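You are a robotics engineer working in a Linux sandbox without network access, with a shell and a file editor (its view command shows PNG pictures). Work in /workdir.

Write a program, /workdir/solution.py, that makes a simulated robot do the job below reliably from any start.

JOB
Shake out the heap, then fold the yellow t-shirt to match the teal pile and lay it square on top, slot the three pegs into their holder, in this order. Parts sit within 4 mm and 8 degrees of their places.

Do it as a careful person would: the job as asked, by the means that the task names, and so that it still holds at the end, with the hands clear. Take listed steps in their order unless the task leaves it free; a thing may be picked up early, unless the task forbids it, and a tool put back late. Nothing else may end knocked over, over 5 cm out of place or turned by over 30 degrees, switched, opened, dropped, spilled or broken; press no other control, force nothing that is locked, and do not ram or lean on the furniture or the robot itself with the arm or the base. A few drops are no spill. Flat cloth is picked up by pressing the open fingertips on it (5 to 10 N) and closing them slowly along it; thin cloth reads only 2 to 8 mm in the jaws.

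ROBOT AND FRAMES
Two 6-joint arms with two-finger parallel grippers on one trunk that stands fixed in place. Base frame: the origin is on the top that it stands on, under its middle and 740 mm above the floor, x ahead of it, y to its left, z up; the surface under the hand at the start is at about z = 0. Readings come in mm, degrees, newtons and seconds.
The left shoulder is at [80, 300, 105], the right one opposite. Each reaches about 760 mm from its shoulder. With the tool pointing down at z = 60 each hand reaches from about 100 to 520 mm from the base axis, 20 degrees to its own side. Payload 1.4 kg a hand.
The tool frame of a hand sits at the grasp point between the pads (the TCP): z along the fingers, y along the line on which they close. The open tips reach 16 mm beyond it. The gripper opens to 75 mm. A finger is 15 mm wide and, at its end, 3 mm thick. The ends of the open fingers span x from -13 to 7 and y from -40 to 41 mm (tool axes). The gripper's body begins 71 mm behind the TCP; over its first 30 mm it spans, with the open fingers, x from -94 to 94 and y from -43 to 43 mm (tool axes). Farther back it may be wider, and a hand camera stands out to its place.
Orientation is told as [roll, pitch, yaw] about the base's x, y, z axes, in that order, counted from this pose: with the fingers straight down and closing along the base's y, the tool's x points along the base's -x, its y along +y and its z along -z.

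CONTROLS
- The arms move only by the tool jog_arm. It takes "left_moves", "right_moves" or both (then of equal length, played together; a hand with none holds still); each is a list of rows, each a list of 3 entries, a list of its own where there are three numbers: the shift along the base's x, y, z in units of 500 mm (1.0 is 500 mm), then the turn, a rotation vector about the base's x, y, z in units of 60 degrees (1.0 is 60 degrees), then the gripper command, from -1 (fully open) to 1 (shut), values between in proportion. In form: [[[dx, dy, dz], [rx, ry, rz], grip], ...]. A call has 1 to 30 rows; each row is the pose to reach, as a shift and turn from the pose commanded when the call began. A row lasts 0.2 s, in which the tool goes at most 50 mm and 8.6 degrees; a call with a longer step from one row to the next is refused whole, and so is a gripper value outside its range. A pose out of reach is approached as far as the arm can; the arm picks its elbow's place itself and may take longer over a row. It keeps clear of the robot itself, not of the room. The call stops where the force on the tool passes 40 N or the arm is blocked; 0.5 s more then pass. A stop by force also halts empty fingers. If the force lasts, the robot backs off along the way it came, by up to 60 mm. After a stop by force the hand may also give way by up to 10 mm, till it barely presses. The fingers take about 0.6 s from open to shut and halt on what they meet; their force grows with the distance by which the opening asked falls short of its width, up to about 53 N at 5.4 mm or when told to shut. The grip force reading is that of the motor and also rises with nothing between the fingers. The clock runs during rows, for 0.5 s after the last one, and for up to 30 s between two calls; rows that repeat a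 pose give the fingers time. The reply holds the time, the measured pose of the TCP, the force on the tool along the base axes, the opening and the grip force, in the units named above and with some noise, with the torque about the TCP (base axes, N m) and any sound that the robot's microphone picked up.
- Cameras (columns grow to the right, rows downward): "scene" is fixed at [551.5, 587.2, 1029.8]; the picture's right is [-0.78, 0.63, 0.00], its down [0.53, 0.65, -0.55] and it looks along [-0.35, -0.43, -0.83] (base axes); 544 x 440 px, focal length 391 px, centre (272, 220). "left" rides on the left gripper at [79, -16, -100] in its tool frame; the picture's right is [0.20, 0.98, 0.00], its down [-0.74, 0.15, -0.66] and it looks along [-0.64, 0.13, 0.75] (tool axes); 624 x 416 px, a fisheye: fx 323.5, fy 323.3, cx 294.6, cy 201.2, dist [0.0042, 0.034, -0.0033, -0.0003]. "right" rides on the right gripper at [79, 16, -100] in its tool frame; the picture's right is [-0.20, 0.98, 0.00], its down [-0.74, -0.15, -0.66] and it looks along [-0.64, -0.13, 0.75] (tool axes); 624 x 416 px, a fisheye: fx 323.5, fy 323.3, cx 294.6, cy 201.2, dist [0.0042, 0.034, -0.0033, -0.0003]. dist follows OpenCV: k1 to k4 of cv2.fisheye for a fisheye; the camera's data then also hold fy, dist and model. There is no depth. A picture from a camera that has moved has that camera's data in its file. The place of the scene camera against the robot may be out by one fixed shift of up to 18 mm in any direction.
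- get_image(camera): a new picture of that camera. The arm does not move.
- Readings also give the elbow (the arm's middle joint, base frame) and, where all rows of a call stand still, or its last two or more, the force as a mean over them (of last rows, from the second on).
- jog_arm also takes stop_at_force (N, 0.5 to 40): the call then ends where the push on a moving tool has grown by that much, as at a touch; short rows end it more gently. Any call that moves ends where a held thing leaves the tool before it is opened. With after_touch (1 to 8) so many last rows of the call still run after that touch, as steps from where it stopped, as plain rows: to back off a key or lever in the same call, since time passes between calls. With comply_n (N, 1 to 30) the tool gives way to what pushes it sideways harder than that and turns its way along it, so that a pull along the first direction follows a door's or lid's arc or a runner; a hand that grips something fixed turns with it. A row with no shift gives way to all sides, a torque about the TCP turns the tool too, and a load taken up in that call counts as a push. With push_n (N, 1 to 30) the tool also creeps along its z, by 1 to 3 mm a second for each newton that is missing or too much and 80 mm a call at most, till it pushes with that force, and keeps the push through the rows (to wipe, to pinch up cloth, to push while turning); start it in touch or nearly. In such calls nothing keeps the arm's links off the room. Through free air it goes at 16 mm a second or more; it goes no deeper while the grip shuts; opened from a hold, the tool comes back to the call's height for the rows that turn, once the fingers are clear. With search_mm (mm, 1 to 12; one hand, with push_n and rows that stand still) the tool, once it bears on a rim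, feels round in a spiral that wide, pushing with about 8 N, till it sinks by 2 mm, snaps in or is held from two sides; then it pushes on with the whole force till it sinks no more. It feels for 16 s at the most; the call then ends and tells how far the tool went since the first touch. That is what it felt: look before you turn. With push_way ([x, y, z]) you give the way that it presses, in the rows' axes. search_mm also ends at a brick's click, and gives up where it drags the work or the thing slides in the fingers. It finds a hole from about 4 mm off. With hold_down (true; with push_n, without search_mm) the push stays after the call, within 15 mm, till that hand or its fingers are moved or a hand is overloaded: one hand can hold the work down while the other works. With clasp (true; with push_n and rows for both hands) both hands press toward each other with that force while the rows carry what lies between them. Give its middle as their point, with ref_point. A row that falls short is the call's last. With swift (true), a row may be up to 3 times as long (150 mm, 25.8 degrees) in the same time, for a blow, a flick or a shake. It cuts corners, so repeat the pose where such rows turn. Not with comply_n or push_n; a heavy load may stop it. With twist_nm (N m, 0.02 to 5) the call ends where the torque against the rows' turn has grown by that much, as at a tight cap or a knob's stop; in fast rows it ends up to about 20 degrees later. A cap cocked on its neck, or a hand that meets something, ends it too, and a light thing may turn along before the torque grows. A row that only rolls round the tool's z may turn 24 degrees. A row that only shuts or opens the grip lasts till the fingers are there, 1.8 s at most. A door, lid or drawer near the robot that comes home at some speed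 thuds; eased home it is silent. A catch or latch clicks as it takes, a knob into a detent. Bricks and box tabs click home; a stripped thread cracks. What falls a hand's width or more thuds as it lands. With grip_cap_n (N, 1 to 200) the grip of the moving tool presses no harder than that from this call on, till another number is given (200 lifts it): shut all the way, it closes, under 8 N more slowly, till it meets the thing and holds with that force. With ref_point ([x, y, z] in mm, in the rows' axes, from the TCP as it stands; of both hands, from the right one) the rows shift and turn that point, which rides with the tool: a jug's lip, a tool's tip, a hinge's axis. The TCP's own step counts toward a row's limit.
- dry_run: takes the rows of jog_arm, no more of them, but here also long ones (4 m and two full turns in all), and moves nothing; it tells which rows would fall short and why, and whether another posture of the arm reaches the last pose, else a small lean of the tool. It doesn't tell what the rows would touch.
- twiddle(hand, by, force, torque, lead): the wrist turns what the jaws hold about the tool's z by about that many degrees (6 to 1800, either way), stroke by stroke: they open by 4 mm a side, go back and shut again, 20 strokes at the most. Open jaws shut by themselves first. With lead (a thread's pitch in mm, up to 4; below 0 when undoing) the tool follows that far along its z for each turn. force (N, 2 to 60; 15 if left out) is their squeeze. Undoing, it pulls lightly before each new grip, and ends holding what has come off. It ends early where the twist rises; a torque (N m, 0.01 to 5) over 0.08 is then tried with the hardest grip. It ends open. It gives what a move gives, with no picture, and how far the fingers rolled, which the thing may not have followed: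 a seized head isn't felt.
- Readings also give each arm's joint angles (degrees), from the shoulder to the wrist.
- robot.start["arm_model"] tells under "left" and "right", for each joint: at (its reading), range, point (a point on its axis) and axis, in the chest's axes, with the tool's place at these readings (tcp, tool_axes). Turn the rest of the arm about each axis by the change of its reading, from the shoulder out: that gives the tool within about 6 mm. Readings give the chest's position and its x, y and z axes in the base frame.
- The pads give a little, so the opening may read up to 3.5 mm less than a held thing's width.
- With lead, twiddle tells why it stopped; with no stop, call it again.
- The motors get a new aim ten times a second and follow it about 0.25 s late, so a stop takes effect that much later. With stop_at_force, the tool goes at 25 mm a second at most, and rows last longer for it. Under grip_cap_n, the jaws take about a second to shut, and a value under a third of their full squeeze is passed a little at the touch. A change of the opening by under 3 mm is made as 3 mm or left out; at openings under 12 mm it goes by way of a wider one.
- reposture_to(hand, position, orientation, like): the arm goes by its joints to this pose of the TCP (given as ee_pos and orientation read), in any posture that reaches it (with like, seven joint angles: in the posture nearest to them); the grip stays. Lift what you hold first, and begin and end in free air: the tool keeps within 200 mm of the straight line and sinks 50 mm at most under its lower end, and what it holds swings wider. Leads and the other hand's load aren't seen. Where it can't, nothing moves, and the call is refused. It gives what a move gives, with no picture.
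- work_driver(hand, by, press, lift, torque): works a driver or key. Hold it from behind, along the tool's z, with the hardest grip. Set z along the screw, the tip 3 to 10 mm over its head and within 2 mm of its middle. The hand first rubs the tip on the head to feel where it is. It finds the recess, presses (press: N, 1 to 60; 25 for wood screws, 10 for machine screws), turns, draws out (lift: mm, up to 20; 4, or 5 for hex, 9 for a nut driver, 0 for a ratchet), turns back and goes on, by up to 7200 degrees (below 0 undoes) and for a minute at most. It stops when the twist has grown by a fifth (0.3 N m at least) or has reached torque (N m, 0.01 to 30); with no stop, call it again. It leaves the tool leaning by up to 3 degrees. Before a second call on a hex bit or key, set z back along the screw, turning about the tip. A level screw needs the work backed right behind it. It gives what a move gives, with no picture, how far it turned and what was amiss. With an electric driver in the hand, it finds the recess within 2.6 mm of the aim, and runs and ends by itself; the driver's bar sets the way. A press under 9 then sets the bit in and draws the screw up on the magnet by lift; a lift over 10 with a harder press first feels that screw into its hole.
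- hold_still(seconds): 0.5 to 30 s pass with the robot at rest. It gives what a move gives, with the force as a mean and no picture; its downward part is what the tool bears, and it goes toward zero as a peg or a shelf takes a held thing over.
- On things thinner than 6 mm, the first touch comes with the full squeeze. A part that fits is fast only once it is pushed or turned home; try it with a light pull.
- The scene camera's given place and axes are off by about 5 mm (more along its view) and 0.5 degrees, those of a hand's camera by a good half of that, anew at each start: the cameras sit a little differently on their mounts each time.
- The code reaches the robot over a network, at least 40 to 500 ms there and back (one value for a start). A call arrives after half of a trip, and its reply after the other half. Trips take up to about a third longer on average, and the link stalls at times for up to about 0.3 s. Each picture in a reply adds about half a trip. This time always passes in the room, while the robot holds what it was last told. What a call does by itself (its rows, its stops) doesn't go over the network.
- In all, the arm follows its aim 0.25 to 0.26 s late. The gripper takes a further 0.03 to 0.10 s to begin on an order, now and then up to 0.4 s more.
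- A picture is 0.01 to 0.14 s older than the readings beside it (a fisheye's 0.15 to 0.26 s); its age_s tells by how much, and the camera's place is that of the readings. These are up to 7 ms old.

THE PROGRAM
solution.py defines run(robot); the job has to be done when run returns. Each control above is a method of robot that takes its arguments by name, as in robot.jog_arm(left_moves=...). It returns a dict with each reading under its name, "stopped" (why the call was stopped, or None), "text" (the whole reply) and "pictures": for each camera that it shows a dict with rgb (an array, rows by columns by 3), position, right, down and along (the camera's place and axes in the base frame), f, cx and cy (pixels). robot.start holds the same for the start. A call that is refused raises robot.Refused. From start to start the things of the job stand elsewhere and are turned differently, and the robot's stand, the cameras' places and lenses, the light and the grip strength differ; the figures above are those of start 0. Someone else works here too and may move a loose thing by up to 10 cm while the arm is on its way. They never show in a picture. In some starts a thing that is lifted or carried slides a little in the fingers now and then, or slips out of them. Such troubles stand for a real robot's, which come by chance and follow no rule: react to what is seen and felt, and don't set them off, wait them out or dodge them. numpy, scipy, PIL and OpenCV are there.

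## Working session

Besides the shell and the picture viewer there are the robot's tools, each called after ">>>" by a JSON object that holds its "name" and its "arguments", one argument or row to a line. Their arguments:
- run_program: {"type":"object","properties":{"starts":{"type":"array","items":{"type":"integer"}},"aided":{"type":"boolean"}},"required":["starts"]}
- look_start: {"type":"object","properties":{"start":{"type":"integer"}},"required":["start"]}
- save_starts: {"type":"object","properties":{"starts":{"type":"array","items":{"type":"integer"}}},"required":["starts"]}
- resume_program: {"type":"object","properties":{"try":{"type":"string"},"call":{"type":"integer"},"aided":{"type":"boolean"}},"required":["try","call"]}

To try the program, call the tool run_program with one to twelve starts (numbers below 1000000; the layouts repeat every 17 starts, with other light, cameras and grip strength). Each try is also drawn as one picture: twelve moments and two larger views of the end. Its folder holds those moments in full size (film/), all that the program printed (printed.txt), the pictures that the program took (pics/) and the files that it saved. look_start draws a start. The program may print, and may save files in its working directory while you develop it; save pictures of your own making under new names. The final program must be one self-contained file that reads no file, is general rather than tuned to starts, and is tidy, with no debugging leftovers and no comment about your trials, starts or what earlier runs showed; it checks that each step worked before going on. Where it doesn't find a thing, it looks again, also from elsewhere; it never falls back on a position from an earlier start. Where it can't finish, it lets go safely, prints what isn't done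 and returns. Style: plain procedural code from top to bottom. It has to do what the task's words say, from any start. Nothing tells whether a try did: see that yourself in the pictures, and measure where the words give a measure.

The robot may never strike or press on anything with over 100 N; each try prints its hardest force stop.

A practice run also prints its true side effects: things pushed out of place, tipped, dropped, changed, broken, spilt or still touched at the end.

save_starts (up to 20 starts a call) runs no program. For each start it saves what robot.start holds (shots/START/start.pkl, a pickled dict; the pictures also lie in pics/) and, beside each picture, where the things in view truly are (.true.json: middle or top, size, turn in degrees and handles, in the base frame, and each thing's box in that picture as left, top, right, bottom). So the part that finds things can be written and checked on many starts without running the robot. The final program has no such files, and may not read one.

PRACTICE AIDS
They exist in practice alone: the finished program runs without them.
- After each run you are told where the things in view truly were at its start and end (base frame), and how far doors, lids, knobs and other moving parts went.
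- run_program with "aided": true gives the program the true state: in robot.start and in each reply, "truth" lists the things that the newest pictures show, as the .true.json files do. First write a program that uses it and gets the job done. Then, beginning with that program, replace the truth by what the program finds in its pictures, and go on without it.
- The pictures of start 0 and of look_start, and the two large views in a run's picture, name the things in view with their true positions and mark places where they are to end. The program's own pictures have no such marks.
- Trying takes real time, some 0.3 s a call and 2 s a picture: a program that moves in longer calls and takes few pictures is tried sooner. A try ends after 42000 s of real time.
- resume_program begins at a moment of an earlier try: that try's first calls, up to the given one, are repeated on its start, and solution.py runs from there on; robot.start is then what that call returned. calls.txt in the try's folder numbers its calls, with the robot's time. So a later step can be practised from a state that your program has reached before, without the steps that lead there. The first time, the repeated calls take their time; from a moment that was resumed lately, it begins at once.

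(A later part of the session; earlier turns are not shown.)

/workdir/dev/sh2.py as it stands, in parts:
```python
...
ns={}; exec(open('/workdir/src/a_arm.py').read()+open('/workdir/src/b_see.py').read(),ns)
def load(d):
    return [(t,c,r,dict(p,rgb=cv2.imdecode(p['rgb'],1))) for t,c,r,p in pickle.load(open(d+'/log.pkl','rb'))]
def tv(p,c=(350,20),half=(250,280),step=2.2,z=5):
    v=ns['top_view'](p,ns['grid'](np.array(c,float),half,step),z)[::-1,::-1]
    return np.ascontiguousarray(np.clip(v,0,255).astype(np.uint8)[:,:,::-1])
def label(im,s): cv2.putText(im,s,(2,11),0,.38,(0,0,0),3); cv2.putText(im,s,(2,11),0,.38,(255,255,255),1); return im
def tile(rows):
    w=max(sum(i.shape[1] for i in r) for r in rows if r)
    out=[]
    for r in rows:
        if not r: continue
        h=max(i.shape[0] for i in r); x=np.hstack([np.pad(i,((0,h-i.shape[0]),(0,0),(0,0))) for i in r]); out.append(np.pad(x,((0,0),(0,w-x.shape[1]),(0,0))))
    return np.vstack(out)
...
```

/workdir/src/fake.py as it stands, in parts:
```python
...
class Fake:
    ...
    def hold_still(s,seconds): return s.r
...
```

```bash
cd /workdir; sed -n '/^def stack/,$p' old/src_015/d_shirt.py; ls old old/*; cat dev/sh2.py; cat dev/s3.py; cat dev/st.sh; cat dev/mont.py; ls runs/016_start1 | head -80
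```

```text
def stack(points, along, pile):
    """Lift the folded shirt by its fold and draw it onto the pile."""
    centre, axis, length, width = pile
    middle, along, own_length, own_width = box_of(points, along)
    log('  packet', middle.round(), angle(along).round(1), own_length.round(), own_width.round())  #dbg
    views = {h: (at(centre + axis * (length / 2 - 25) + SIDE[h] * left_of(axis) * width / 2, PILE_TOP + HOVER), tool(angle(axis), -SIDE[h] * left_of(axis) * 10)) for h in HANDS}  #dbg
    axes = plan(views)[0]  #dbg
    fly({h: (views[h][0], axes[h]) for h in HANDS}, 130, 75)  #dbg
    for h in HANDS: look(h)  #dbg
    take(corner_spots(points, along, V['pback'], V['pdepth'], V['pslant'], 0.3), thick=22, slope=V['pslope'], least=2.4)
    grips = state["grip"]
    seen = {h: g["seen"] + g["inward"] * g["depth"] - middle for h, g in grips.items()}
    ahead = np.mean([p @ along for p in seen.values()])
    aside = np.mean([p @ left_of(along) for p in seen.values()])
    error = np.mean([g["p"] - g["seen"] for g in grips.values()], 0)
    end = centre + error + axis * (ahead + V['pout']) + left_of(axis) * aside
    line = angle(seen["left"] - seen["right"]) - 90
    yaw, half, start = line + angle(axis) - angle(along), span() / 2 + V['ptaut'], midpoint()
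    hang, roll, lean = ahead + own_length / 2, V['proll'], V['plean']
    top = PILE_TOP + hang + V['pclear']
    log('  stack end', end.round(), 'yaw', round(yaw), 'hang', round(hang), 'error', error.round())  #dbg
    carry([pair(start - along * s, half, z, line, -a * roll, lean) for s, z, a in
           ((3, 50, 15), (15, hang * 0.6, 55), (20, hang + 10, 85), (20, top + 10, 90))] +
          [pair(end - axis * s, half, z, yaw, -90 * roll, lean) for s, z in ((hang * 0.4, top + 10), (hang + V['pdrag'], top))],
          V['pcare'], step=34, rest=3)
    for h in (*HANDS, 'scene'): look(h)  #dbg
    path = ((0.82, 0.9, 80), (0.52, 0.63, 55), (0.22, 0.32, 30), (0.05, 0.14, 10), (0, V['pend'] / hang, 0))
    carry([pair(end - axis * s * hang, half, PILE_TOP + z * hang, yaw, -a * roll, lean) for s, z, a in path],
          V['pcare'], floor=PILE_TOP - 20, step=V['pstep'])
    V['once'] = 1  #dbg
    let_go({h: -V['pbrush'] * turn(UP, yaw - line)[:2, :2] @ g["inward"] for h, g in grips.items()}, V['pgap'])


old:
src14
src_015

old/src14:
a_arm.py
b_see.py
build.sh
c_cloth.py
d_shirt.py
fake.py
fk.py
ids.py
job11.py
job13.py
job14.py
z_dbg.py

old/src_015:
a_arm.py
b_see.py
build.sh
c_cloth.py
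d_shirt.py
e_pegs.py
fake.py
fk.py
ids.py
job11.py
job13.py
job14.py
job15.py
job16.py
z_dbg.py
# sh2.py out pattern-of-tags runs...   top views (scene + survey) per run, one row per run
import sys,pickle,cv2,numpy as np,re,os
ns={}; exec(open('/workdir/src/a_arm.py').read()+open('/workdir/src/b_see.py').read(),ns)
def load(d):
    return [(t,c,r,dict(p,rgb=cv2.imdecode(p['rgb'],1))) for t,c,r,p in pickle.load(open(d+'/log.pkl','rb'))]
def tv(p,c=(350,20),half=(250,280),step=2.2,z=5):
    v=ns['top_view'](p,ns['grid'](np.array(c,float),half,step),z)[::-1,::-1]
    return np.ascontiguousarray(np.clip(v,0,255).astype(np.uint8)[:,:,::-1])
def label(im,s): cv2.putText(im,s,(2,11),0,.38,(0,0,0),3); cv2.putText(im,s,(2,11),0,.38,(255,255,255),1); return im
def tile(rows):
    w=max(sum(i.shape[1] for i in r) for r in rows if r)
    out=[]
    for r in rows:
        if not r: continue
        h=max(i.shape[0] for i in r); x=np.hstack([np.pad(i,((0,h-i.shape[0]),(0,0),(0,0))) for i in r]); out.append(np.pad(x,((0,0),(0,w-x.shape[1]),(0,0))))
    return np.vstack(out)
if __name__=='__main__':
    out,pat=sys.argv[1:3]; step=float(os.environ.get('STEP',2.2)); a,b=map(int,os.environ.get('SL','0,99').split(',')); per=int(os.environ.get('PER',1))
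    c=eval(os.environ.get('C','350,20')); half=eval(os.environ.get('H','250,280')); z=float(os.environ.get('Z',5))
    rows=[]
    for d in sys.argv[3:]:
        rows.append([label(tv(p,c,half,step,z),'%s #%d %s'%(d.split('start')[-1],r['n'],t[:14])) for t,cm,r,p in [e for e in load(d) if re.search(pat,e[0]+'_'+e[1])][a:b]])
    rows=[sum(rows[i:i+per],[]) for i in range(0,len(rows),per)]
    cv2.imwrite(out,tile(rows),[1,88])
import sys; sys.path.insert(0,'/workdir/dev')
from sh2 import *
rows=[]
for d in sys.argv[2:]:
    L=load(d); k=[i for i,e in enumerate(L) if e[0].startswith('stack')]
    if not k: continue
    row=[]
    pk=[e for e in L[:k[0]] if e[0].startswith('look_down') and e[1]=='left'][-1]
    row.append(label(tv(pk[3],(230,0),(170,170),1.4,20),d[-7:]))
    S=[e for e in L if e[0]=='stack' and e[1]=='scene']
    for e,c,z in zip(S,((250,0),(280,-430),(280,-450)),(130,150,70)):
        u,v=ns['project'](e[3],np.array([c[0],c[1],z],float)); u=int(np.clip(u,70,470)); v=int(np.clip(v,70,370))
        row.append(cv2.resize(np.ascontiguousarray(e[3]['rgb'][v-70:v+70,u-70:u+70,::-1]),(244,244),interpolation=cv2.INTER_CUBIC))
    e=[e for e in L if e[0].startswith('look_down') and e[1]=='right'][-1]
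    t=[t for t in L[-1][2]['truth'] if 'teal' in t['name']][0]['centre']
    row.append(tv(e[3],t[:2],(170,200),1.4,60))
    rows.append(row)
rows=[sum(rows[i:i+1],[]) for i in range(0,len(rows),1)]
cv2.imwrite(sys.argv[1],tile(rows),[1,88])
# st.sh run stage : log lines of a stage
awk -v pat="$2" '/^#/{on=($2 ~ pat)} on||prev{print} {prev=0}' $1/log.txt | grep -v "plan " | sed -e 's/np.float64//g; s/wall [0-9]*//' | cut -c1-${3:-170}
import sys,glob,os
from PIL import Image,ImageDraw
# usage: mont.py out cols scale file-or-glob...
out,cols,sc=sys.argv[1],int(sys.argv[2]),float(sys.argv[3])
F=[f for g in sys.argv[4:] for f in sorted(glob.glob(g))]
I=[Image.open(f).convert('RGB') for f in F]
w=int(max(i.width for i in I)*sc); h=int(max(i.height for i in I)*sc)
im=Image.new('RGB',(w*cols,h*((len(I)+cols-1)//cols)))
for k,(f,i) in enumerate(zip(F,I)):
    i=i.resize((int(i.width*sc),int(i.height*sc)),Image.LANCZOS)
    d=ImageDraw.Draw(i); t='/'.join(f.replace('/pics','').split('/')[-2:])[:-4]; d.rectangle((0,0,6*len(t)+4,11),fill=0); d.text((2,0),t,fill=(255,255,255))
    im.paste(i,((k%cols)*w,(k//cols)*h))
im.save(out); print(len(F),im.size)
calls.txt
film
film.png
log.pkl
log.txt
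pics
printed.txt
solution.py
v002_measure_pile.see_pile_scene.jpg
v005_measure_pile.look_down_right.jpg
v008_choose_lane.look_down_right.jpg
v010_take_heap.see_shirt_scene.jpg
v013_take_heap.look_down_left.jpg
v015_take_heap.take.pinch_left.jpg
v016_take_heap.take.pinch_right.jpg
v029_see_shirt_scene.jpg
v032_survey.look_down_left.jpg
v034_take_hem.take.pinch_left.jpg
v035_take_hem.take.pinch_right.jpg
v042_see_shirt_scene.jpg
v045_survey.look_down_left.jpg
v047_spread_sleeves.take.pinch_left.jpg
v048_spread_sleeves.take.pinch_right.jpg
v055_see_shirt_scene.jpg
v057_fold_side.take.pinch_left.jpg
v058_fold_side.take.pinch_right.jpg
v062_fold_side.fold.let_go_left.jpg
v063_fold_side.fold.let_go_right.jpg
v066_see_shirt_scene.jpg
v068_fold_side.take.pinch_right.jpg
v069_fold_side.take.pinch_left.jpg
v073_fold_side.fold.let_go_left.jpg
v074_fold_side.fold.let_go_right.jpg
v077_see_shirt_scene.jpg
v080_survey.look_down_right.jpg
v083_fold_in_half.take.pinch_left.jpg
v084_fold_in_half.take.pinch_right.jpg
v089_fold_in_half.fold.let_go_left.jpg
v090_fold_in_half.fold.let_go_right.jpg
v093_see_shirt_scene.jpg
v096_look_down_left.jpg
v098_see_pile_scene.jpg
v100_stack.box_from_edge_right.jpg
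v102_stack.box_from_edge_right.jpg
v104_stack.box_from_edge_right.jpg
v106_stack.box_from_edge_right.jpg
v108_stack.take.pinch_right.jpg
v112_stack_scene.jpg
v113_stack_right.jpg
v116_stack_scene.jpg
v117_stack_right.jpg
v119_stack_scene.jpg
v120_stack_right.jpg
v124_look_down_right.jpg
v126_job_scene.jpg
```

View /workdir/start0/pics/000_scene.png

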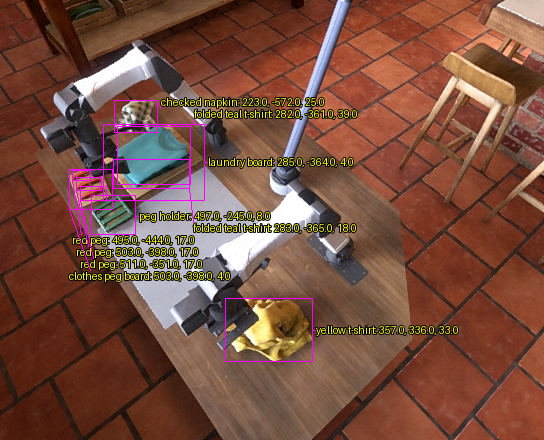

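```bash
cd /workdir; STEP=3.2 H=270,280 C=330,0 PER=2 python dev/sh2.py /tmp/a.jpg '^see_shirt_scene' runs/016_start{1,4,8,13,15,16,2,0}; python -c "
from PIL import Image; print(Image.open('/tmp/a.jpg').size)"; grep -h "TRUTH #" runs/016_start1/log.txt | tail -3 | cut -c1-900
```

```text
(2112, 680)
  TRUTH #116 {'centre': [258.0, -347.0, 140.0], 'corners': [[292.0, -205.0, 12.0], [174.0, -387.0, 229.0], [280.0, -445.0, 227.0], [323.0, -231.0, 11.0]], 'top_z': 287.0, 'own_corners': [[221.0, -372.0, 260.0], [194.0, -344.0, 2.0], [300.0, -253.0, 1.0], [261.0, -343.0, 176.0]], 'lies_open': 0.15, 'neck': [194.0, -385.0, 135.0]}
  TRUTH #119 {'centre': [266.0, -436.0, 50.0], 'corners': [[213.0, -300.0, 10.0], [187.0, -569.0, 75.0], [326.0, -542.0, 70.0], [339.0, -274.0, 14.0]], 'top_z': 96.0, 'own_corners': [[244.0, -560.0, 77.0], [180.0, -355.0, 2.0], [289.0, -271.0, 1.0], [244.0, -469.0, 74.0]], 'lies_open': 0.33, 'neck': [164.0, -462.0, 51.0]}
  TRUTH #126 {'centre': [266.0, -435.0, 49.0], 'corners': [[213.0, -300.0, 7.0], [187.0, -577.0, 59.0], [322.0, -546.0, 77.0], [343.0, -280.0, 5.0]], 'top_z': 97.0, 'own_corners': [[248.0, -581.0, 61.0], [180.0, -355.0, 2.0], [289.0, -271.0, 1.0], [245.0, -466.0, 75.0]], 'lies_open': 0.34, 'neck': [163.0, -460.0, 51.0]}
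```

View /tmp/a.jpg

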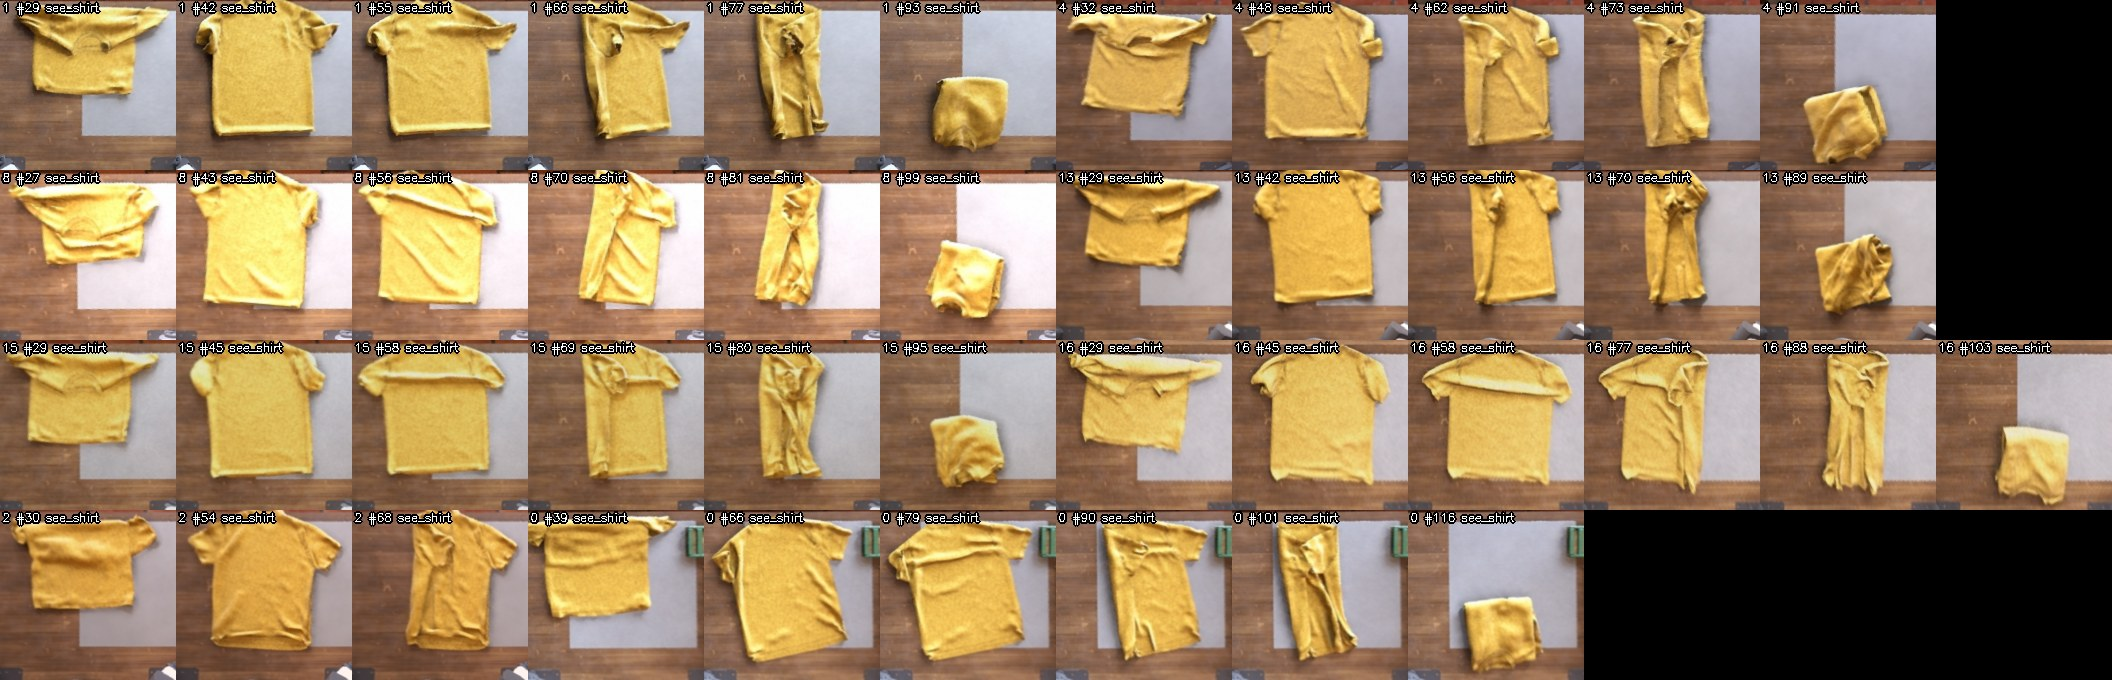

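```bash
cd /workdir; cat old/src_015/job14.py | head -60; ls runs/014_start1 | tail -25; grep -h "stack end\|STOPPED" runs/014_*/log.txt
```

```text
def survey(hand, p, z=0, height=360):
    look_down(hand, at(p, z), height)
def job():
    park(); home = see_pile()
    for attempt in range(3):
        try:
            take_heap(); shake_and_lay(V['y']); break
        except Setback as e:
            log('RETRY', e)
            carry([{h: (at(np.array([380, 60 + SIDE[h] * 110]), 30), tool(0)) for h in HANDS if held(h)}]) if any(map(held, HANDS)) else None
            let_go({h: np.zeros(2) for h in HANDS}, 30)
    points = see_shirt(); _, along, _, _ = body_frame(points)
    survey('left', np.array([470., V['y']]), height=250)
    c = np.array(truth('yellow')[0]['own_corners']); log('  own corners', c.tolist())
    if V['A']: turn_over(points, along)
    else: take_hem(points, along, left_of(AHEAD))
    lay_by_hem(V['y'])
    survey('left', np.array([450., V['y']]), height=300)
    points = see_shirt(); hem, along, length = centre_line(points)
    for hand in V['order']:
        fold_side(points, hem, along, hand, 189)
        points = see_shirt(12)
    survey('right', hem + along * 280, height=300); park()
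    fold_in_half(points, along)
    points = see_shirt(20)
    survey('left', points.mean(0), 15, 280); park((300, -400), 200)
    centre, axis, length, width = see_pile()
    goal = np.array([min(centre[0] + 8, 300), points[:, 1].min() - V['room']])
    push_board(centre, axis, width, goal - centre)
    points = see_shirt(20); pile = see_pile(goal)
    stack(points, along, pile)
    survey('left', pile[0], 60, 250); see_shirt()
    push_board(pile[0], pile[1], pile[3], home[0] - pile[0], 90)
    survey('right', home[0], 60, 250); park((300, -450), 200); look('scene')
def run(robot):
    begin(robot); V.update(VAR[which(robot)]); log(V)
    try: job()
    except Setback as e: log('STOPPED', e); print('STOPPED', e); look('scene')
    finally: dump()
DEF = dict(trace=0, A=0, push=7, y=25, hem='end', taut=2, far=600, top=430, drop=370, hemx=160, roll=1, hcare=ALONG_EDGE, order=('left', 'right'), sleeve=0, sback=22, depth=22, sslope=6, in_top=4, in_hem=2, trail=25, rise=.8,
    cslant=30, croll=1, cback=4, over=5, cdepth=30, cslope=15, ctaut=3, crise=.6, room=195, plean=10, pmode='air', pslant=0, pback=26, pdepth=32, pslope=22, ptaut=4, inset=6, proll=.2, drag=20, pcare=(.6, .4, .3, 0))
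RL = ('right', 'left')
SIDEC = dict(cslant=0, cback=14, cdepth=24)
DIAG = dict(pslant=28, pback=8, pdepth=40)
VAR = {i: dict(DEF, **v) for i, v in {
 1: dict(),
 4: dict(SIDEC, croll=.15, hem='side', roll=.4, pmode='push', **DIAG),
 8: dict(croll=.7, order=RL, rise=.55, pslope=35, pdepth=36, crise=.8),
 13: dict(cslant=45, cback=0, cdepth=34, rise=1, sback=45, pslope=12, pmode='push', **DIAG),
 15: dict(croll=.3, top=460, drop=390, rise=.55, sback=45, pdepth=42, pback=30, over=15),
 16: dict(SIDEC, croll=.4, hem='side', roll=.4, order=RL, crise=.9, pslope=45, pdepth=30, trail=45),
 18: dict(hem='diag', far=560, drop=340, trail=0, crise=.45, cslope=25, proll=.6, pmode='push', **DIAG),
 21: dict(order=RL, sleeve=.4, depth=28, cslope=8, crise=.9, over=-5, pslope=12, pdepth=40, plean=3),
 25: dict(hem='diag', roll=.3, hcare=(.6, .4, .3, 0), sback=70, rise=.7, croll=.7, cdepth=38, pslope=35, proll=0, **DIAG),
 2: dict(A=1, trace=0, hem='diag', rise=.65, crise=.75),
 3: dict(A=1, hem='diag', roll=.4, hcare=(.6, .4, .3, 0), sback=45, croll=.5, **DIAG),
 5: dict(A=1, hem='diag', roll=.7, order=RL, trail=45, cslant=45, cback=0, cdepth=34, croll=.7, pmode='push'),
}.items()}
v139_push_board_right.jpg
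v147_push_board_right.jpg
v150_see_shirt_scene.jpg
v151_see_pile_scene.jpg
v153_stack_left.jpg
v154_stack_right.jpg
v156_stack.take.pinch_left.jpg
v157_stack.take.pinch_right.jpg
v159_stack.take.pinch_left.jpg
v160_stack.take.pinch_right.jpg
v163_stack_left.jpg
v164_stack_right.jpg
v165_stack_scene.jpg
v167_stack_scene.jpg
v169_stack.let_go_left.jpg
v170_stack.let_go_right.jpg
v173_stack.let_go_left.jpg
v174_stack.let_go_right.jpg
v177_survey.look_down_left.jpg
v179_see_shirt_scene.jpg
v181_push_board_right.jpg
v184_push_board_right.jpg
v191_push_board_right.jpg
v195_survey.look_down_right.jpg
v197_job_scene.jpg
STOPPED the fingers do not get hold of the cloth
STOPPED the cloth slipped from the fingers
STOPPED the cloth slipped from the fingers
STOPPED the cloth slipped from the fingers
STOPPED the cloth slipped from the fingers
```

```bash
cd /workdir; for s in 1 4 8 13 15 16 18 21 25 2 3 5; do echo -n "$s: "; ls runs/014_start$s | grep -c "stack"; done; python dev/mont.py /tmp/a.jpg 6 0.5 runs/014_start{1,15,16,21,25}/v*_stack_{left,right,scene}.jpg  runs/014_start{1,15,16,21,25}/v1[5-9]*survey.look_down_left.jpg
```

```text
1: 14
4: 14
8: 0
13: 14
15: 14
16: 30
18: 16
21: 0
25: 24
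2: 0
3: 0
5: 0
27 (1872, 1100)
```

View /tmp/a.jpg

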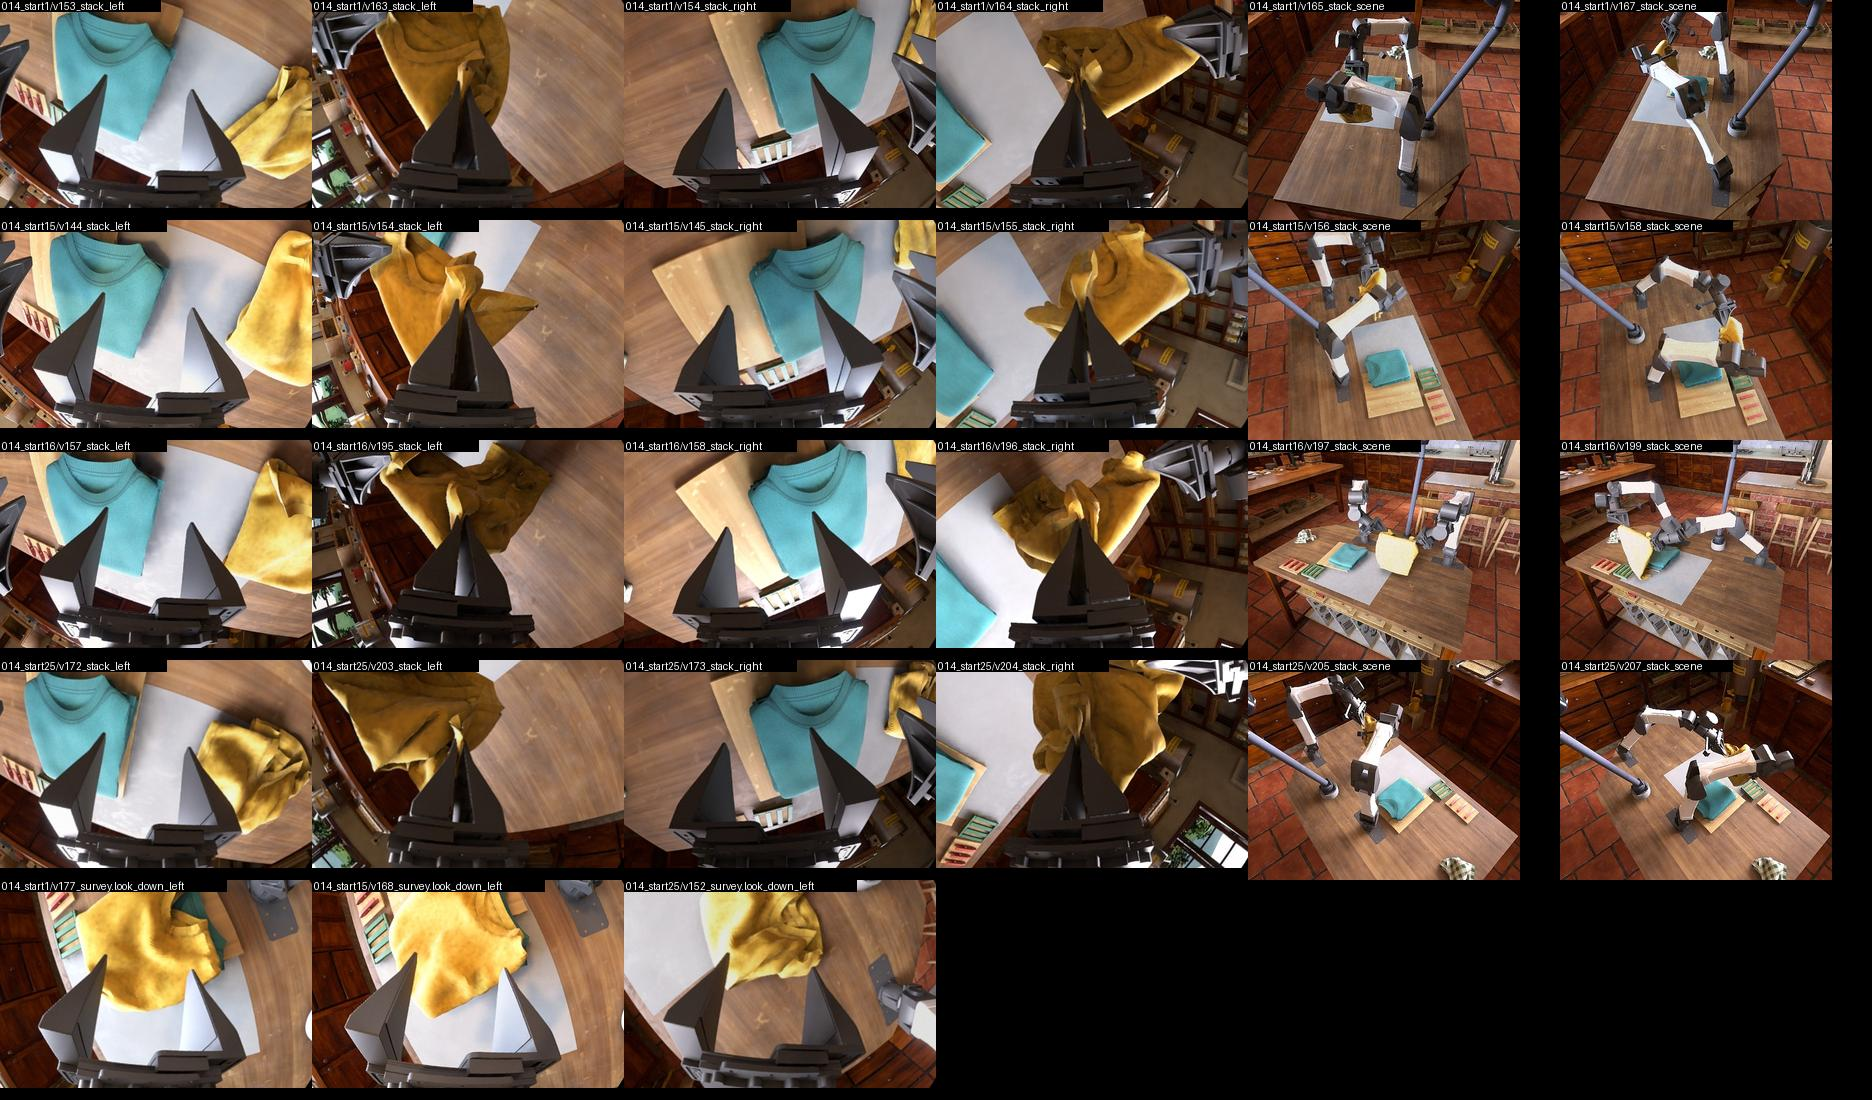

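```bash
cd /workdir; ls runs/014_start{1,4,13,15,18}/ | grep -E "stack|survey" | tr '\n' ' '; python - <<'E'
import sys; sys.path.insert(0,'dev')
from sh2 import *
rows=[]
for s in (1,4,13,15,18):
    L=load('runs/014_start%d'%s); k=[i for i,e in enumerate(L) if e[0].startswith('stack')]
    row=[]
    pk=[e for e in L[:k[0]] if e[0].startswith('survey') and e[1]=='left'][-1]
    row.append(label(tv(pk[3],(250,20),(170,170),1.3,20),str(s)))
    for e in L[k[0]:]:
        if e[0]=='stack' and e[1]=='scene':
            t=[t for t in e[2]['truth'] if 'yellow' in t['name']][0]['centre']
            u,v=ns['project'](e[3],np.array(t,float)); u=int(np.clip(u,70,470)); v=int(np.clip(v,70,370))
            row.append(cv2.resize(np.ascontiguousarray(e[3]['rgb'][v-70:v+70,u-70:u+70,::-1]),(262,262),interpolation=cv2.INTER_CUBIC))
    for e in L[k[-1]:]:
        if e[0].startswith('see_shirt'):
            t=[t for t in e[2]['truth'] if 'yellow' in t['name']][0]; row.append(tv(e[3],t['centre'][:2],(170,170),1.3,60)); print(s,t['corners'],t['top_z'])
    row+= [tv(e[3],t['centre'][:2],(170,170),1.3,60) for e in L[k[-1]:] if e[0].startswith('survey') and e[1]=='left']
    rows.append(row)
cv2.imwrite('/tmp/a.jpg',tile(rows))
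E
python - <<'E'
import json
for i in range(17):
    T=json.load(open(f'/workdir/shots/{i}/pics/000_scene.true.json'))['things']
    t=[t for t in T if 'teal' in t['name'] and t['centre'][2]>30][0]; print(i,t['centre'],t['yaw'],t.get('size'))
E
```

```text
v035_survey.look_down_left.jpg v054_survey.look_down_left.jpg v102_survey.look_down_right.jpg v132_survey.look_down_left.jpg v153_stack_left.jpg v154_stack_right.jpg v156_stack.take.pinch_left.jpg v157_stack.take.pinch_right.jpg v159_stack.take.pinch_left.jpg v160_stack.take.pinch_right.jpg v163_stack_left.jpg v164_stack_right.jpg v165_stack_scene.jpg v167_stack_scene.jpg v169_stack.let_go_left.jpg v170_stack.let_go_right.jpg v173_stack.let_go_left.jpg v174_stack.let_go_right.jpg v177_survey.look_down_left.jpg v195_survey.look_down_right.jpg v036_survey.look_down_left.jpg v055_survey.look_down_left.jpg v096_survey.look_down_right.jpg v142_survey.look_down_left.jpg v157_stack_left.jpg v158_stack_right.jpg v160_stack.take.pinch_left.jpg v161_stack.take.pinch_right.jpg v163_stack.take.pinch_left.jpg v164_stack.take.pinch_right.jpg v167_stack_left.jpg v168_stack_right.jpg v169_stack_scene.jpg v171_stack_scene.jpg v173_stack.let_go_left.jpg v174_stack.let_go_right.jpg v177_stack.let_go_left.jpg v178_stack.let_go_right.jpg v181_survey.look_down_left.jpg v194_survey.look_down_right.jpg v035_survey.look_down_left.jpg v057_survey.look_down_left.jpg v103_survey.look_down_right.jpg v124_survey.look_down_left.jpg v144_stack_left.jpg v145_stack_right.jpg v147_stack.take.pinch_left.jpg v148_stack.take.pinch_right.jpg v150_stack.take.pinch_left.jpg v151_stack.take.pinch_right.jpg v154_stack_left.jpg v155_stack_right.jpg v156_stack_scene.jpg v158_stack_scene.jpg v160_stack.let_go_left.jpg v161_stack.let_go_right.jpg v164_stack.let_go_left.jpg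 v165_stack.let_go_right.jpg v168_survey.look_down_left.jpg v186_survey.look_down_right.jpg v035_survey.look_down_left.jpg v054_survey.look_down_left.jpg v103_survey.look_down_right.jpg v142_survey.look_down_left.jpg v157_stack_left.jpg v158_stack_right.jpg v160_stack.take.pinch_left.jpg v161_stack.take.pinch_right.jpg v163_stack.take.pinch_left.jpg v164_stack.take.pinch_right.jpg v166_stack.take.pinch_left.jpg v167_stack.take.pinch_right.jpg v170_stack_left.jpg v171_stack_right.jpg v172_stack_scene.jpg v174_stack_scene.jpg v176_stack.let_go_left.jpg v177_stack.let_go_right.jpg v180_stack.let_go_left.jpg v181_stack.let_go_right.jpg v184_survey.look_down_left.jpg v197_survey.look_down_right.jpg v047_survey.look_down_left.jpg v069_survey.look_down_left.jpg v113_survey.look_down_right.jpg v155_survey.look_down_left.jpg v170_stack_left.jpg v171_stack_right.jpg v173_stack.take.pinch_left.jpg v174_stack.take.pinch_right.jpg v176_stack.take.pinch_left.jpg v177_stack.take.pinch_right.jpg v180_stack_left.jpg v181_stack_right.jpg v182_stack_scene.jpg v184_stack_scene.jpg v186_stack.let_go_left.jpg v187_stack.let_go_right.jpg v190_stack.let_go_left.jpg v191_stack.let_go_right.jpg v194_survey.look_down_left.jpg v207_survey.look_down_right.jpg 1 [[393.0, -181.0, 58.0], [208.0, -190.0, 60.0], [221.0, -378.0, 69.0], [398.0, -363.0, 77.0]] 107.0
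4 [[491.0, -155.0, 17.0], [187.0, -227.0, 68.0], [173.0, -336.0, 63.0], [452.0, -357.0, 26.0]] 90.0
13 [[339.0, -175.0, 58.0], [194.0, -229.0, 66.0], [180.0, -334.0, 59.0], [389.0, -346.0, 75.0]] 106.0
15 [[401.0, -180.0, 67.0], [210.0, -215.0, 62.0], [210.0, -381.0, 61.0], [437.0, -379.0, 33.0]] 91.0
18 [[434.0, -149.0, 2.0], [178.0, -194.0, 56.0], [212.0, -403.0, 44.0], [393.0, -370.0, 45.0]] 77.0
0 [282.0, -361.0, 39.0] 92.0 [189.0, 229.0, 21.0]
1 [275.0, -494.0, 39.0] 96.0 [189.0, 229.0, 21.0]
2 [284.0, -519.0, 39.0] 90.0 [189.0, 229.0, 21.0]
3 [282.0, -498.0, 39.0] 91.0 [189.0, 229.0, 21.0]
4 [277.0, -469.0, 39.0] 95.0 [189.0, 229.0, 21.0]
5 [282.0, -486.0, 39.0] 89.0 [189.0, 229.0, 21.0]
6 [287.0, -481.0, 39.0] 87.0 [189.0, 229.0, 21.0]
7 [281.0, -501.0, 39.0] 88.0 [189.0, 229.0, 21.0]
8 [284.0, -476.0, 39.0] 95.0 [189.0, 229.0, 21.0]
9 [278.0, -443.0, 39.0] 88.0 [189.0, 229.0, 21.0]
10 [284.0, -491.0, 39.0] 89.0 [189.0, 229.0, 21.0]
11 [274.0, -459.0, 39.0] 100.0 [189.0, 229.0, 21.0]
12 [280.0, -321.0, 39.0] 92.0 [189.0, 229.0, 21.0]
13 [279.0, -495.0, 39.0] 89.0 [189.0, 229.0, 21.0]
14 [279.0, -366.0, 39.0] 93.0 [189.0, 229.0, 21.0]
15 [290.0, -496.0, 39.0] 89.0 [189.0, 229.0, 21.0]
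16 [274.0, -451.0, 39.0] 97.0 [189.0, 229.0, 21.0]
```

View /tmp/a.jpg

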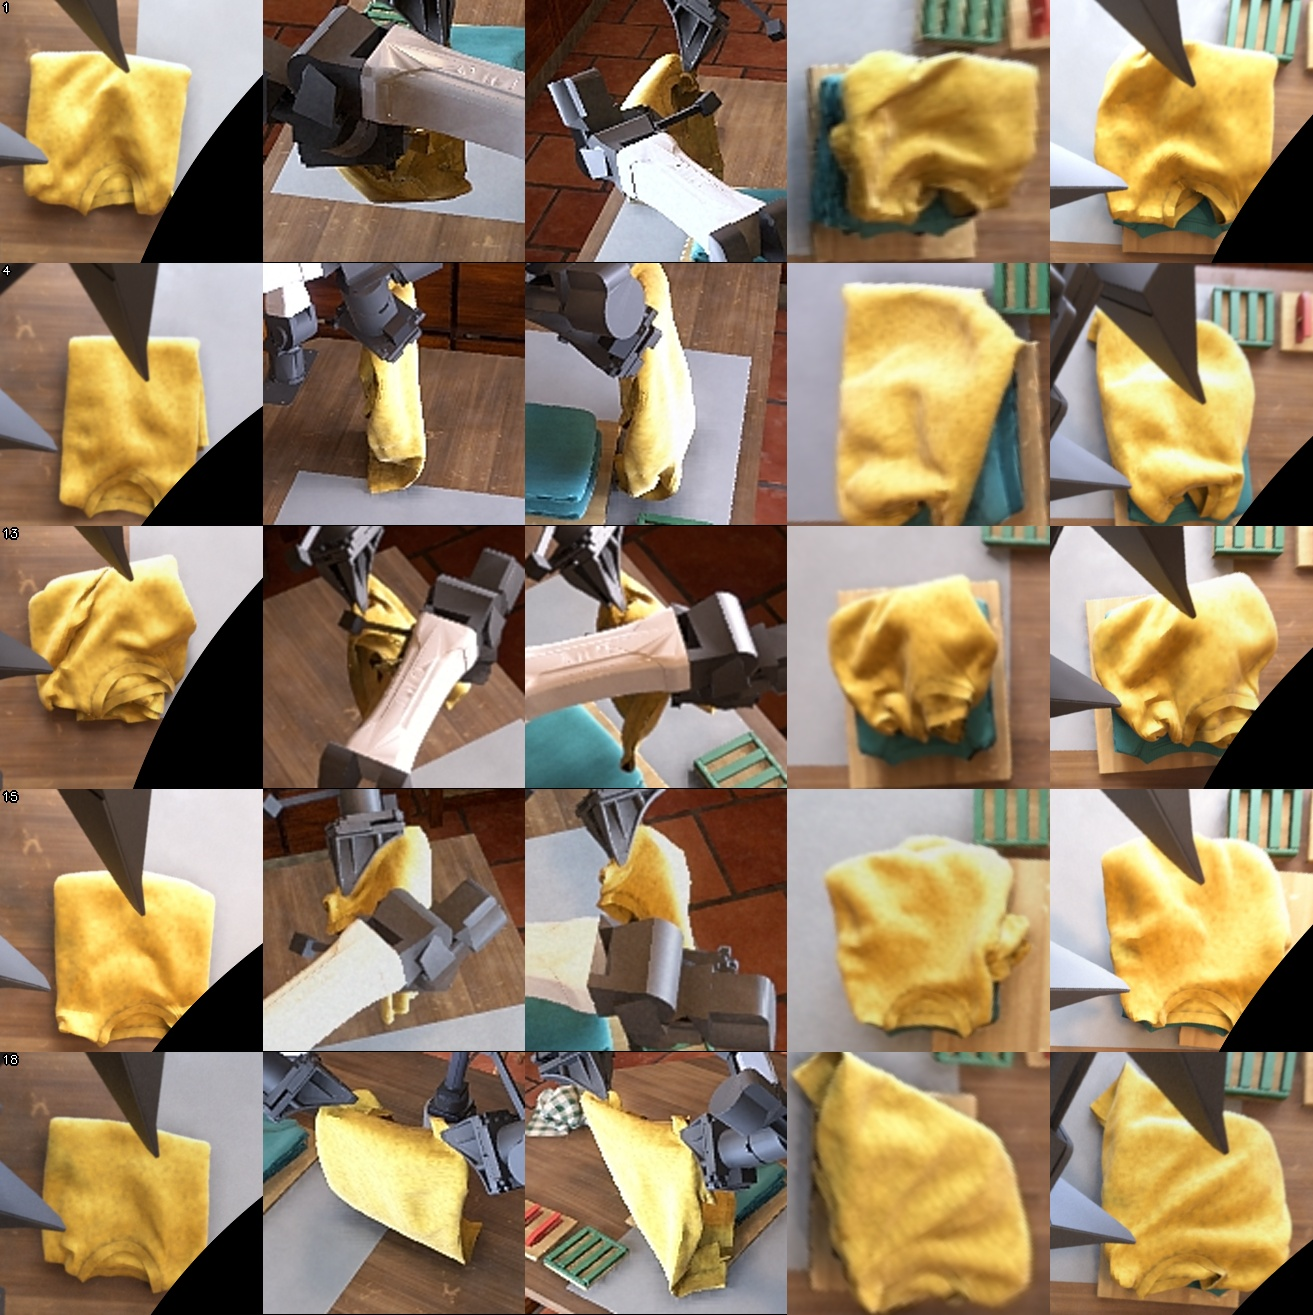

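```bash
cd /workdir; head -20 runs/016_start1/calls.txt | cut -c1-150; cat > solution.py <<'E'
import time
def run(robot):
    t=time.time()
    robot.hold_still(seconds=3)
    print("wall", round(t), round(time.time()))
E
```

```text
1 2.1 s jog_arm
2 2.5 s get_image
3 4.8 s jog_arm
4 5.9 s jog_arm
5 6.2 s get_image
6 8.2 s jog_arm
7 9.3 s jog_arm
8 9.7 s get_image
9 12.0 s jog_arm
10 12.3 s get_image
11 15.7 s jog_arm
12 16.8 s jog_arm
13 17.1 s get_image
14 20.7 s jog_arm
15 21.0 s get_image
16 21.6 s get_image
17 23.2 s jog_arm
18 26.0 s jog_arm
19 29.8 s jog_arm
20 31.0 s jog_arm
```

>>> {"name": "resume_program", "arguments": {
  "try": "016_start1",
  "call": 3,
  "aided": true
}}

```text
start 1: the program ran to its end; ended at 9 s after 1 calls; force stops 0; side effects: none; picture: runs/017_start1/film.png
truly, at the start (base frame, mm): yellow t-shirt middle [347.0, 174.0, 33.0], its own corners (two of the hem, then the upper outer ends) [[412.0, 177.0, 2.0], [357.0, 179.0, 1.0], [319.0, 272.0, 1.0], [404.0, 96.0, 6.0]], the middle of its top edge [265.0, 180.0, 2.0], 20% lying open; peg holder middle [500.0, -392.0, 8.0], turned 86.0 degrees; red peg middle [501.0, -587.0, 17.0], turned 93.0 degrees; red peg middle [498.0, -540.0, 17.0], turned 93.0 degrees; red peg middle [496.0, -493.0, 17.0], turned 93.0 degrees; folded teal t-shirt middle [275.0, -494.0, 39.0], turned 96.0 degrees; folded teal t-shirt middle [274.0, -501.0, 18.0], turned 93.0 degrees; laundry board middle [278.0, -497.0, 4.0], turned 95.0 degrees; checked napkin middle [223.0, -722.0, 25.0], its own corners [[254.0, -725.0, 1.0], [195.0, -649.0, 5.0], [148.0, -725.0, 39.0], [313.0, -754.0, 2.0]], 20% lying open; clothes peg board middle [498.0, -540.0, 4.0], turned 93.0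 degrees
truly, at the end (base frame, mm): yellow t-shirt middle [347.0, 174.0, 33.0], its own corners (two of the hem, then the upper outer ends) [[412.0, 177.0, 2.0], [357.0, 179.0, 1.0], [319.0, 272.0, 1.0], [404.0, 96.0, 6.0]], the middle of its top edge [265.0, 180.0, 2.0], 20% lying open; peg holder middle [500.0, -392.0, 8.0], turned 86.0 degrees; red peg middle [501.0, -587.0, 17.0], turned 93.0 degrees; red peg middle [498.0, -540.0, 17.0], turned 93.0 degrees; red peg middle [496.0, -493.0, 17.0], turned 93.0 degrees; folded teal t-shirt middle [275.0, -494.0, 39.0], turned 96.0 degrees; folded teal t-shirt middle [274.0, -501.0, 18.0], turned 93.0 degrees; laundry board middle [278.0, -497.0, 4.0], turned 95.0 degrees; checked napkin middle [223.0, -722.0, 25.0], its own corners [[254.0, -725.0, 1.0], [195.0, -649.0, 5.0], [148.0, -725.0, 39.0], [313.0, -754.0, 2.0]], 20% lying open; clothes peg board middle [498.0, -540.0, 4.0], turned 93.0 degrees
wall 1798447600 1798447606
```

>>> {"name": "resume_program", "arguments": {
  "try": "016_start4",
  "call": 3,
  "aided": true
}}

```text
start 4: the program ran to its end; ended at 8 s after 1 calls; force stops 0; side effects: none; picture: runs/018_start4/film.png
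truly, at the start (base frame, mm): yellow t-shirt middle [347.0, 174.0, 33.0], its own corners (two of the hem, then the upper outer ends) [[412.0, 177.0, 2.0], [357.0, 179.0, 1.0], [319.0, 272.0, 1.0], [404.0, 96.0, 6.0]], the middle of its top edge [265.0, 180.0, 2.0], 20% lying open; peg holder middle [497.0, -395.0, 8.0], turned 90.0 degrees; red peg middle [499.0, -588.0, 17.0], turned 90.0 degrees; red peg middle [499.0, -541.0, 17.0], turned 90.0 degrees; red peg middle [499.0, -494.0, 17.0], turned 90.0 degrees; folded teal t-shirt middle [277.0, -469.0, 39.0], turned 95.0 degrees; folded teal t-shirt middle [276.0, -475.0, 18.0], turned 93.0 degrees; laundry board middle [280.0, -471.0, 4.0], turned 94.0 degrees; checked napkin middle [223.0, -722.0, 25.0], its own corners [[254.0, -725.0, 1.0], [195.0, -649.0, 5.0], [148.0, -725.0, 39.0], [313.0, -754.0, 2.0]], 20% lying open; clothes peg board middle [499.0, -541.0, 4.0], turned 90.0 degrees
truly, at the end (base frame, mm): yellow t-shirt middle [347.0, 174.0, 33.0], its own corners (two of the hem, then the upper outer ends) [[412.0, 177.0, 2.0], [357.0, 179.0, 1.0], [319.0, 272.0, 1.0], [404.0, 96.0, 6.0]], the middle of its top edge [265.0, 180.0, 2.0], 20% lying open; peg holder middle [497.0, -395.0, 8.0], turned 90.0 degrees; red peg middle [499.0, -588.0, 17.0], turned 90.0 degrees; red peg middle [499.0, -541.0, 17.0], turned 90.0 degrees; red peg middle [499.0, -494.0, 17.0], turned 90.0 degrees; folded teal t-shirt middle [277.0, -469.0, 39.0], turned 95.0 degrees; folded teal t-shirt middle [276.0, -475.0, 18.0], turned 93.0 degrees; laundry board middle [280.0, -471.0, 4.0], turned 94.0 degrees; clothes peg board middle [499.0, -541.0, 4.0], turned 90.0 degrees; checked napkin middle [223.0,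 -722.0, 25.0], its own corners [[254.0, -725.0, 1.0], [195.0, -649.0, 5.0], [148.0, -725.0, 39.0], [313.0, -754.0, 2.0]], 20% lying open
wall 1798447675 1798447682
```

```bash
cd /workdir; python - <<'E'
import json
for i in range(17):
    T=json.load(open(f'/workdir/shots/{i}/pics/000_scene.true.json'))['things']
    t=[t for t in T if 'yellow' in t['name']][0]; print(i,t['centre'],[c[:2] for c in t['own_corners']])
E
grep -h "  body\|  edges" runs/016_start{1,4,8,13,15,16,2,3,0,5}/log.txt | cut -c1-110
cat > /tmp/f.py <<'E'
import sys; sys.path.insert(0,'/workdir/dev')
from sh2 import *
ims=[]
for s,pat in ((1,'fold_in_half.take'),(4,'take_heap.look'),(8,'fold_side.fold')):
    L=load('/workdir/runs/016_start%d'%s)
    for t,c,r,p in [e for e in L if e[0].startswith(pat)][:2]:
        ns['state']['readings']=r; P,R=ns['pose'](c); w=r[c+'_grip_width']; im=np.ascontiguousarray(p['rgb'][:,:,::-1])
        for sg in(1,-1):
            pts=[(x,sg*(w/2+y),z) for z,xs,ys in((1,(-10,10),(-1,5)),(-70,(-22,24),(-1,26))) for x in xs for y in ys]
            u,v=ns['project'](p,P+np.array(pts)@R.T); cv2.polylines(im,[cv2.convexHull(np.c_[u,v].astype(np.int32))],1,(0,0,255))
        ims.append(im)
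cv2.imwrite('/tmp/a.jpg',tile([ims[:3],ims[3:]]))
E
python /tmp/f.py
```

```text
0 [357.0, 336.0, 33.0] [[292.0, 333.0], [347.0, 331.0], [385.0, 238.0], [300.0, 414.0]]
1 [347.0, 174.0, 33.0] [[412.0, 177.0], [357.0, 179.0], [319.0, 272.0], [404.0, 96.0]]
2 [357.0, 186.0, 33.0] [[292.0, 183.0], [347.0, 181.0], [385.0, 88.0], [300.0, 264.0]]
3 [357.0, 186.0, 33.0] [[292.0, 183.0], [347.0, 181.0], [385.0, 88.0], [300.0, 264.0]]
4 [347.0, 174.0, 33.0] [[412.0, 177.0], [357.0, 179.0], [319.0, 272.0], [404.0, 96.0]]
5 [357.0, 186.0, 33.0] [[292.0, 183.0], [347.0, 181.0], [385.0, 88.0], [300.0, 264.0]]
6 [357.0, 186.0, 33.0] [[292.0, 183.0], [347.0, 181.0], [385.0, 88.0], [300.0, 264.0]]
7 [357.0, 186.0, 33.0] [[292.0, 183.0], [347.0, 181.0], [385.0, 88.0], [300.0, 264.0]]
8 [347.0, 174.0, 33.0] [[412.0, 177.0], [357.0, 179.0], [319.0, 272.0], [404.0, 96.0]]
9 [357.0, 186.0, 33.0] [[292.0, 183.0], [347.0, 181.0], [385.0, 88.0], [300.0, 264.0]]
10 [357.0, 186.0, 33.0] [[292.0, 183.0], [347.0, 181.0], [385.0, 88.0], [300.0, 264.0]]
11 [357.0, 186.0, 33.0] [[292.0, 183.0], [347.0, 181.0], [385.0, 88.0], [300.0, 264.0]]
12 [347.0, 324.0, 33.0] [[412.0, 327.0], [357.0, 329.0], [319.0, 422.0], [404.0, 246.0]]
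13 [347.0, 174.0, 33.0] [[412.0, 177.0], [357.0, 179.0], [319.0, 272.0], [404.0, 96.0]]
14 [358.0, 336.0, 32.0] [[292.0, 333.0], [347.0, 331.0], [385.0, 238.0], [300.0, 414.0]]
15 [347.0, 174.0, 33.0] [[412.0, 177.0], [357.0, 179.0], [319.0, 272.0], [404.0, 96.0]]
16 [347.0, 174.0, 33.0] [[412.0, 177.0], [357.0, 179.0], [319.0, 272.0], [404.0, 96.0]]
  body [308.  15.] -0.0 width 342.0 fill 0.91 length 290.0 span 478.0
  body [175.   5.] -0.0 width 320.0 fill 0.96 length 444.0 span 446.0
  body [180.  -2.] 2.0 width 321.0 fill 0.97 length 429.0 span 473.0
  edges left [93. 63.]
  edges right [ 94. 100.]
  edges left [98. 68.]
  body [252.  31.] -5.1 width 325.0 fill 0.94 length 332.0 span 454.0
  body [182.  -4.] -0.0 width 326.0 fill 0.96 length 434.0 span 436.0
  edges left [82. 74.]
  edges right [106. 124.]
  edges left [88. 70.]
  body [312. -10.] -0.0 width 418.0 fill 0.76 length 258.0 span 466.0
  body [177.   0.] -2.7 width 320.0 fill 0.97 length 439.0 span 410.0
  body [184.   2.] -1.6 width 322.0 fill 0.98 length 422.0 span 443.0
  edges left [43. 78.]
  edges right [111.  96.]
  edges left [36. 76.]
  body [305.  22.] -0.6 width 335.0 fill 0.89 length 286.0 span 470.0
  body [182.  -1.] 2.2 width 319.0 fill 0.94 length 447.0 span 404.0
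  edges left [76. 74.]
  edges right [107.  89.]
  edges left [80. 83.]
  body [277.  30.] -0.5 width 328.0 fill 0.95 length 303.0 span 484.0
  body [182. -10.] 2.0 width 329.0 fill 0.97 length 441.0 span 428.0
  body [191. -11.] 2.1 width 329.0 fill 0.98 length 422.0 span 462.0
  edges left [83. 79.]
  edges right [113.  80.]
  edges left [82. 86.]
  body [272.  42.] -5.7 width 329.0 fill 0.97 length 295.0 span 484.0
  body [179.   5.] -2.1 width 330.0 fill 0.93 length 443.0 span 439.0
  body [180.   2.] -1.9 width 327.0 fill 0.93 length 427.0 span 475.0
  edges right [86. 82.]
  edges left [80. 78.]
  edges right [104.  99.]
  body [294.  18.] -0.0 width 362.0 fill 0.86 length 294.0 span 452.0
  body [152.  -3.] -1.3 width 314.0 fill 0.96 length 451.0 span 476.0
  edges left [74. 89.]
  body [288.  14.] -0.0 width 396.0 fill 0.74 length 294.0 span 460.0
  body [147.  -2.] -0.0 width 316.0 fill 0.91 length 458.0 span 396.0
  body [155. -16.] -0.0 width 314.0 fill 0.92 length 444.0 span 440.0
  edges left [90. 82.]
  edges right [ 92. 118.]
  edges left [98. 82.]
  body [272.  55.] 3.2 width 331.0 fill 0.96 length 312.0 span 502.0
  body [152.  12.] 12.1 width 321.0 fill 0.97 length 452.0 span 449.0
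  body [153.  14.] 7.6 width 333.0 fill 0.93 length 449.0 span 460.0
  edges left [88. 84.]
  edges right [81. 96.]
  edges left [102.  88.]
  body [290.  -2.] -0.0 width 340.0 fill 0.92 length 308.0 span 462.0
  body [199. -10.] -0.3 width 394.0 fill 0.61 length 344.0 span 394.0
  body [214. -13.] 0.0 width 418.0 fill 0.65 length 340.0 span 418.0
```

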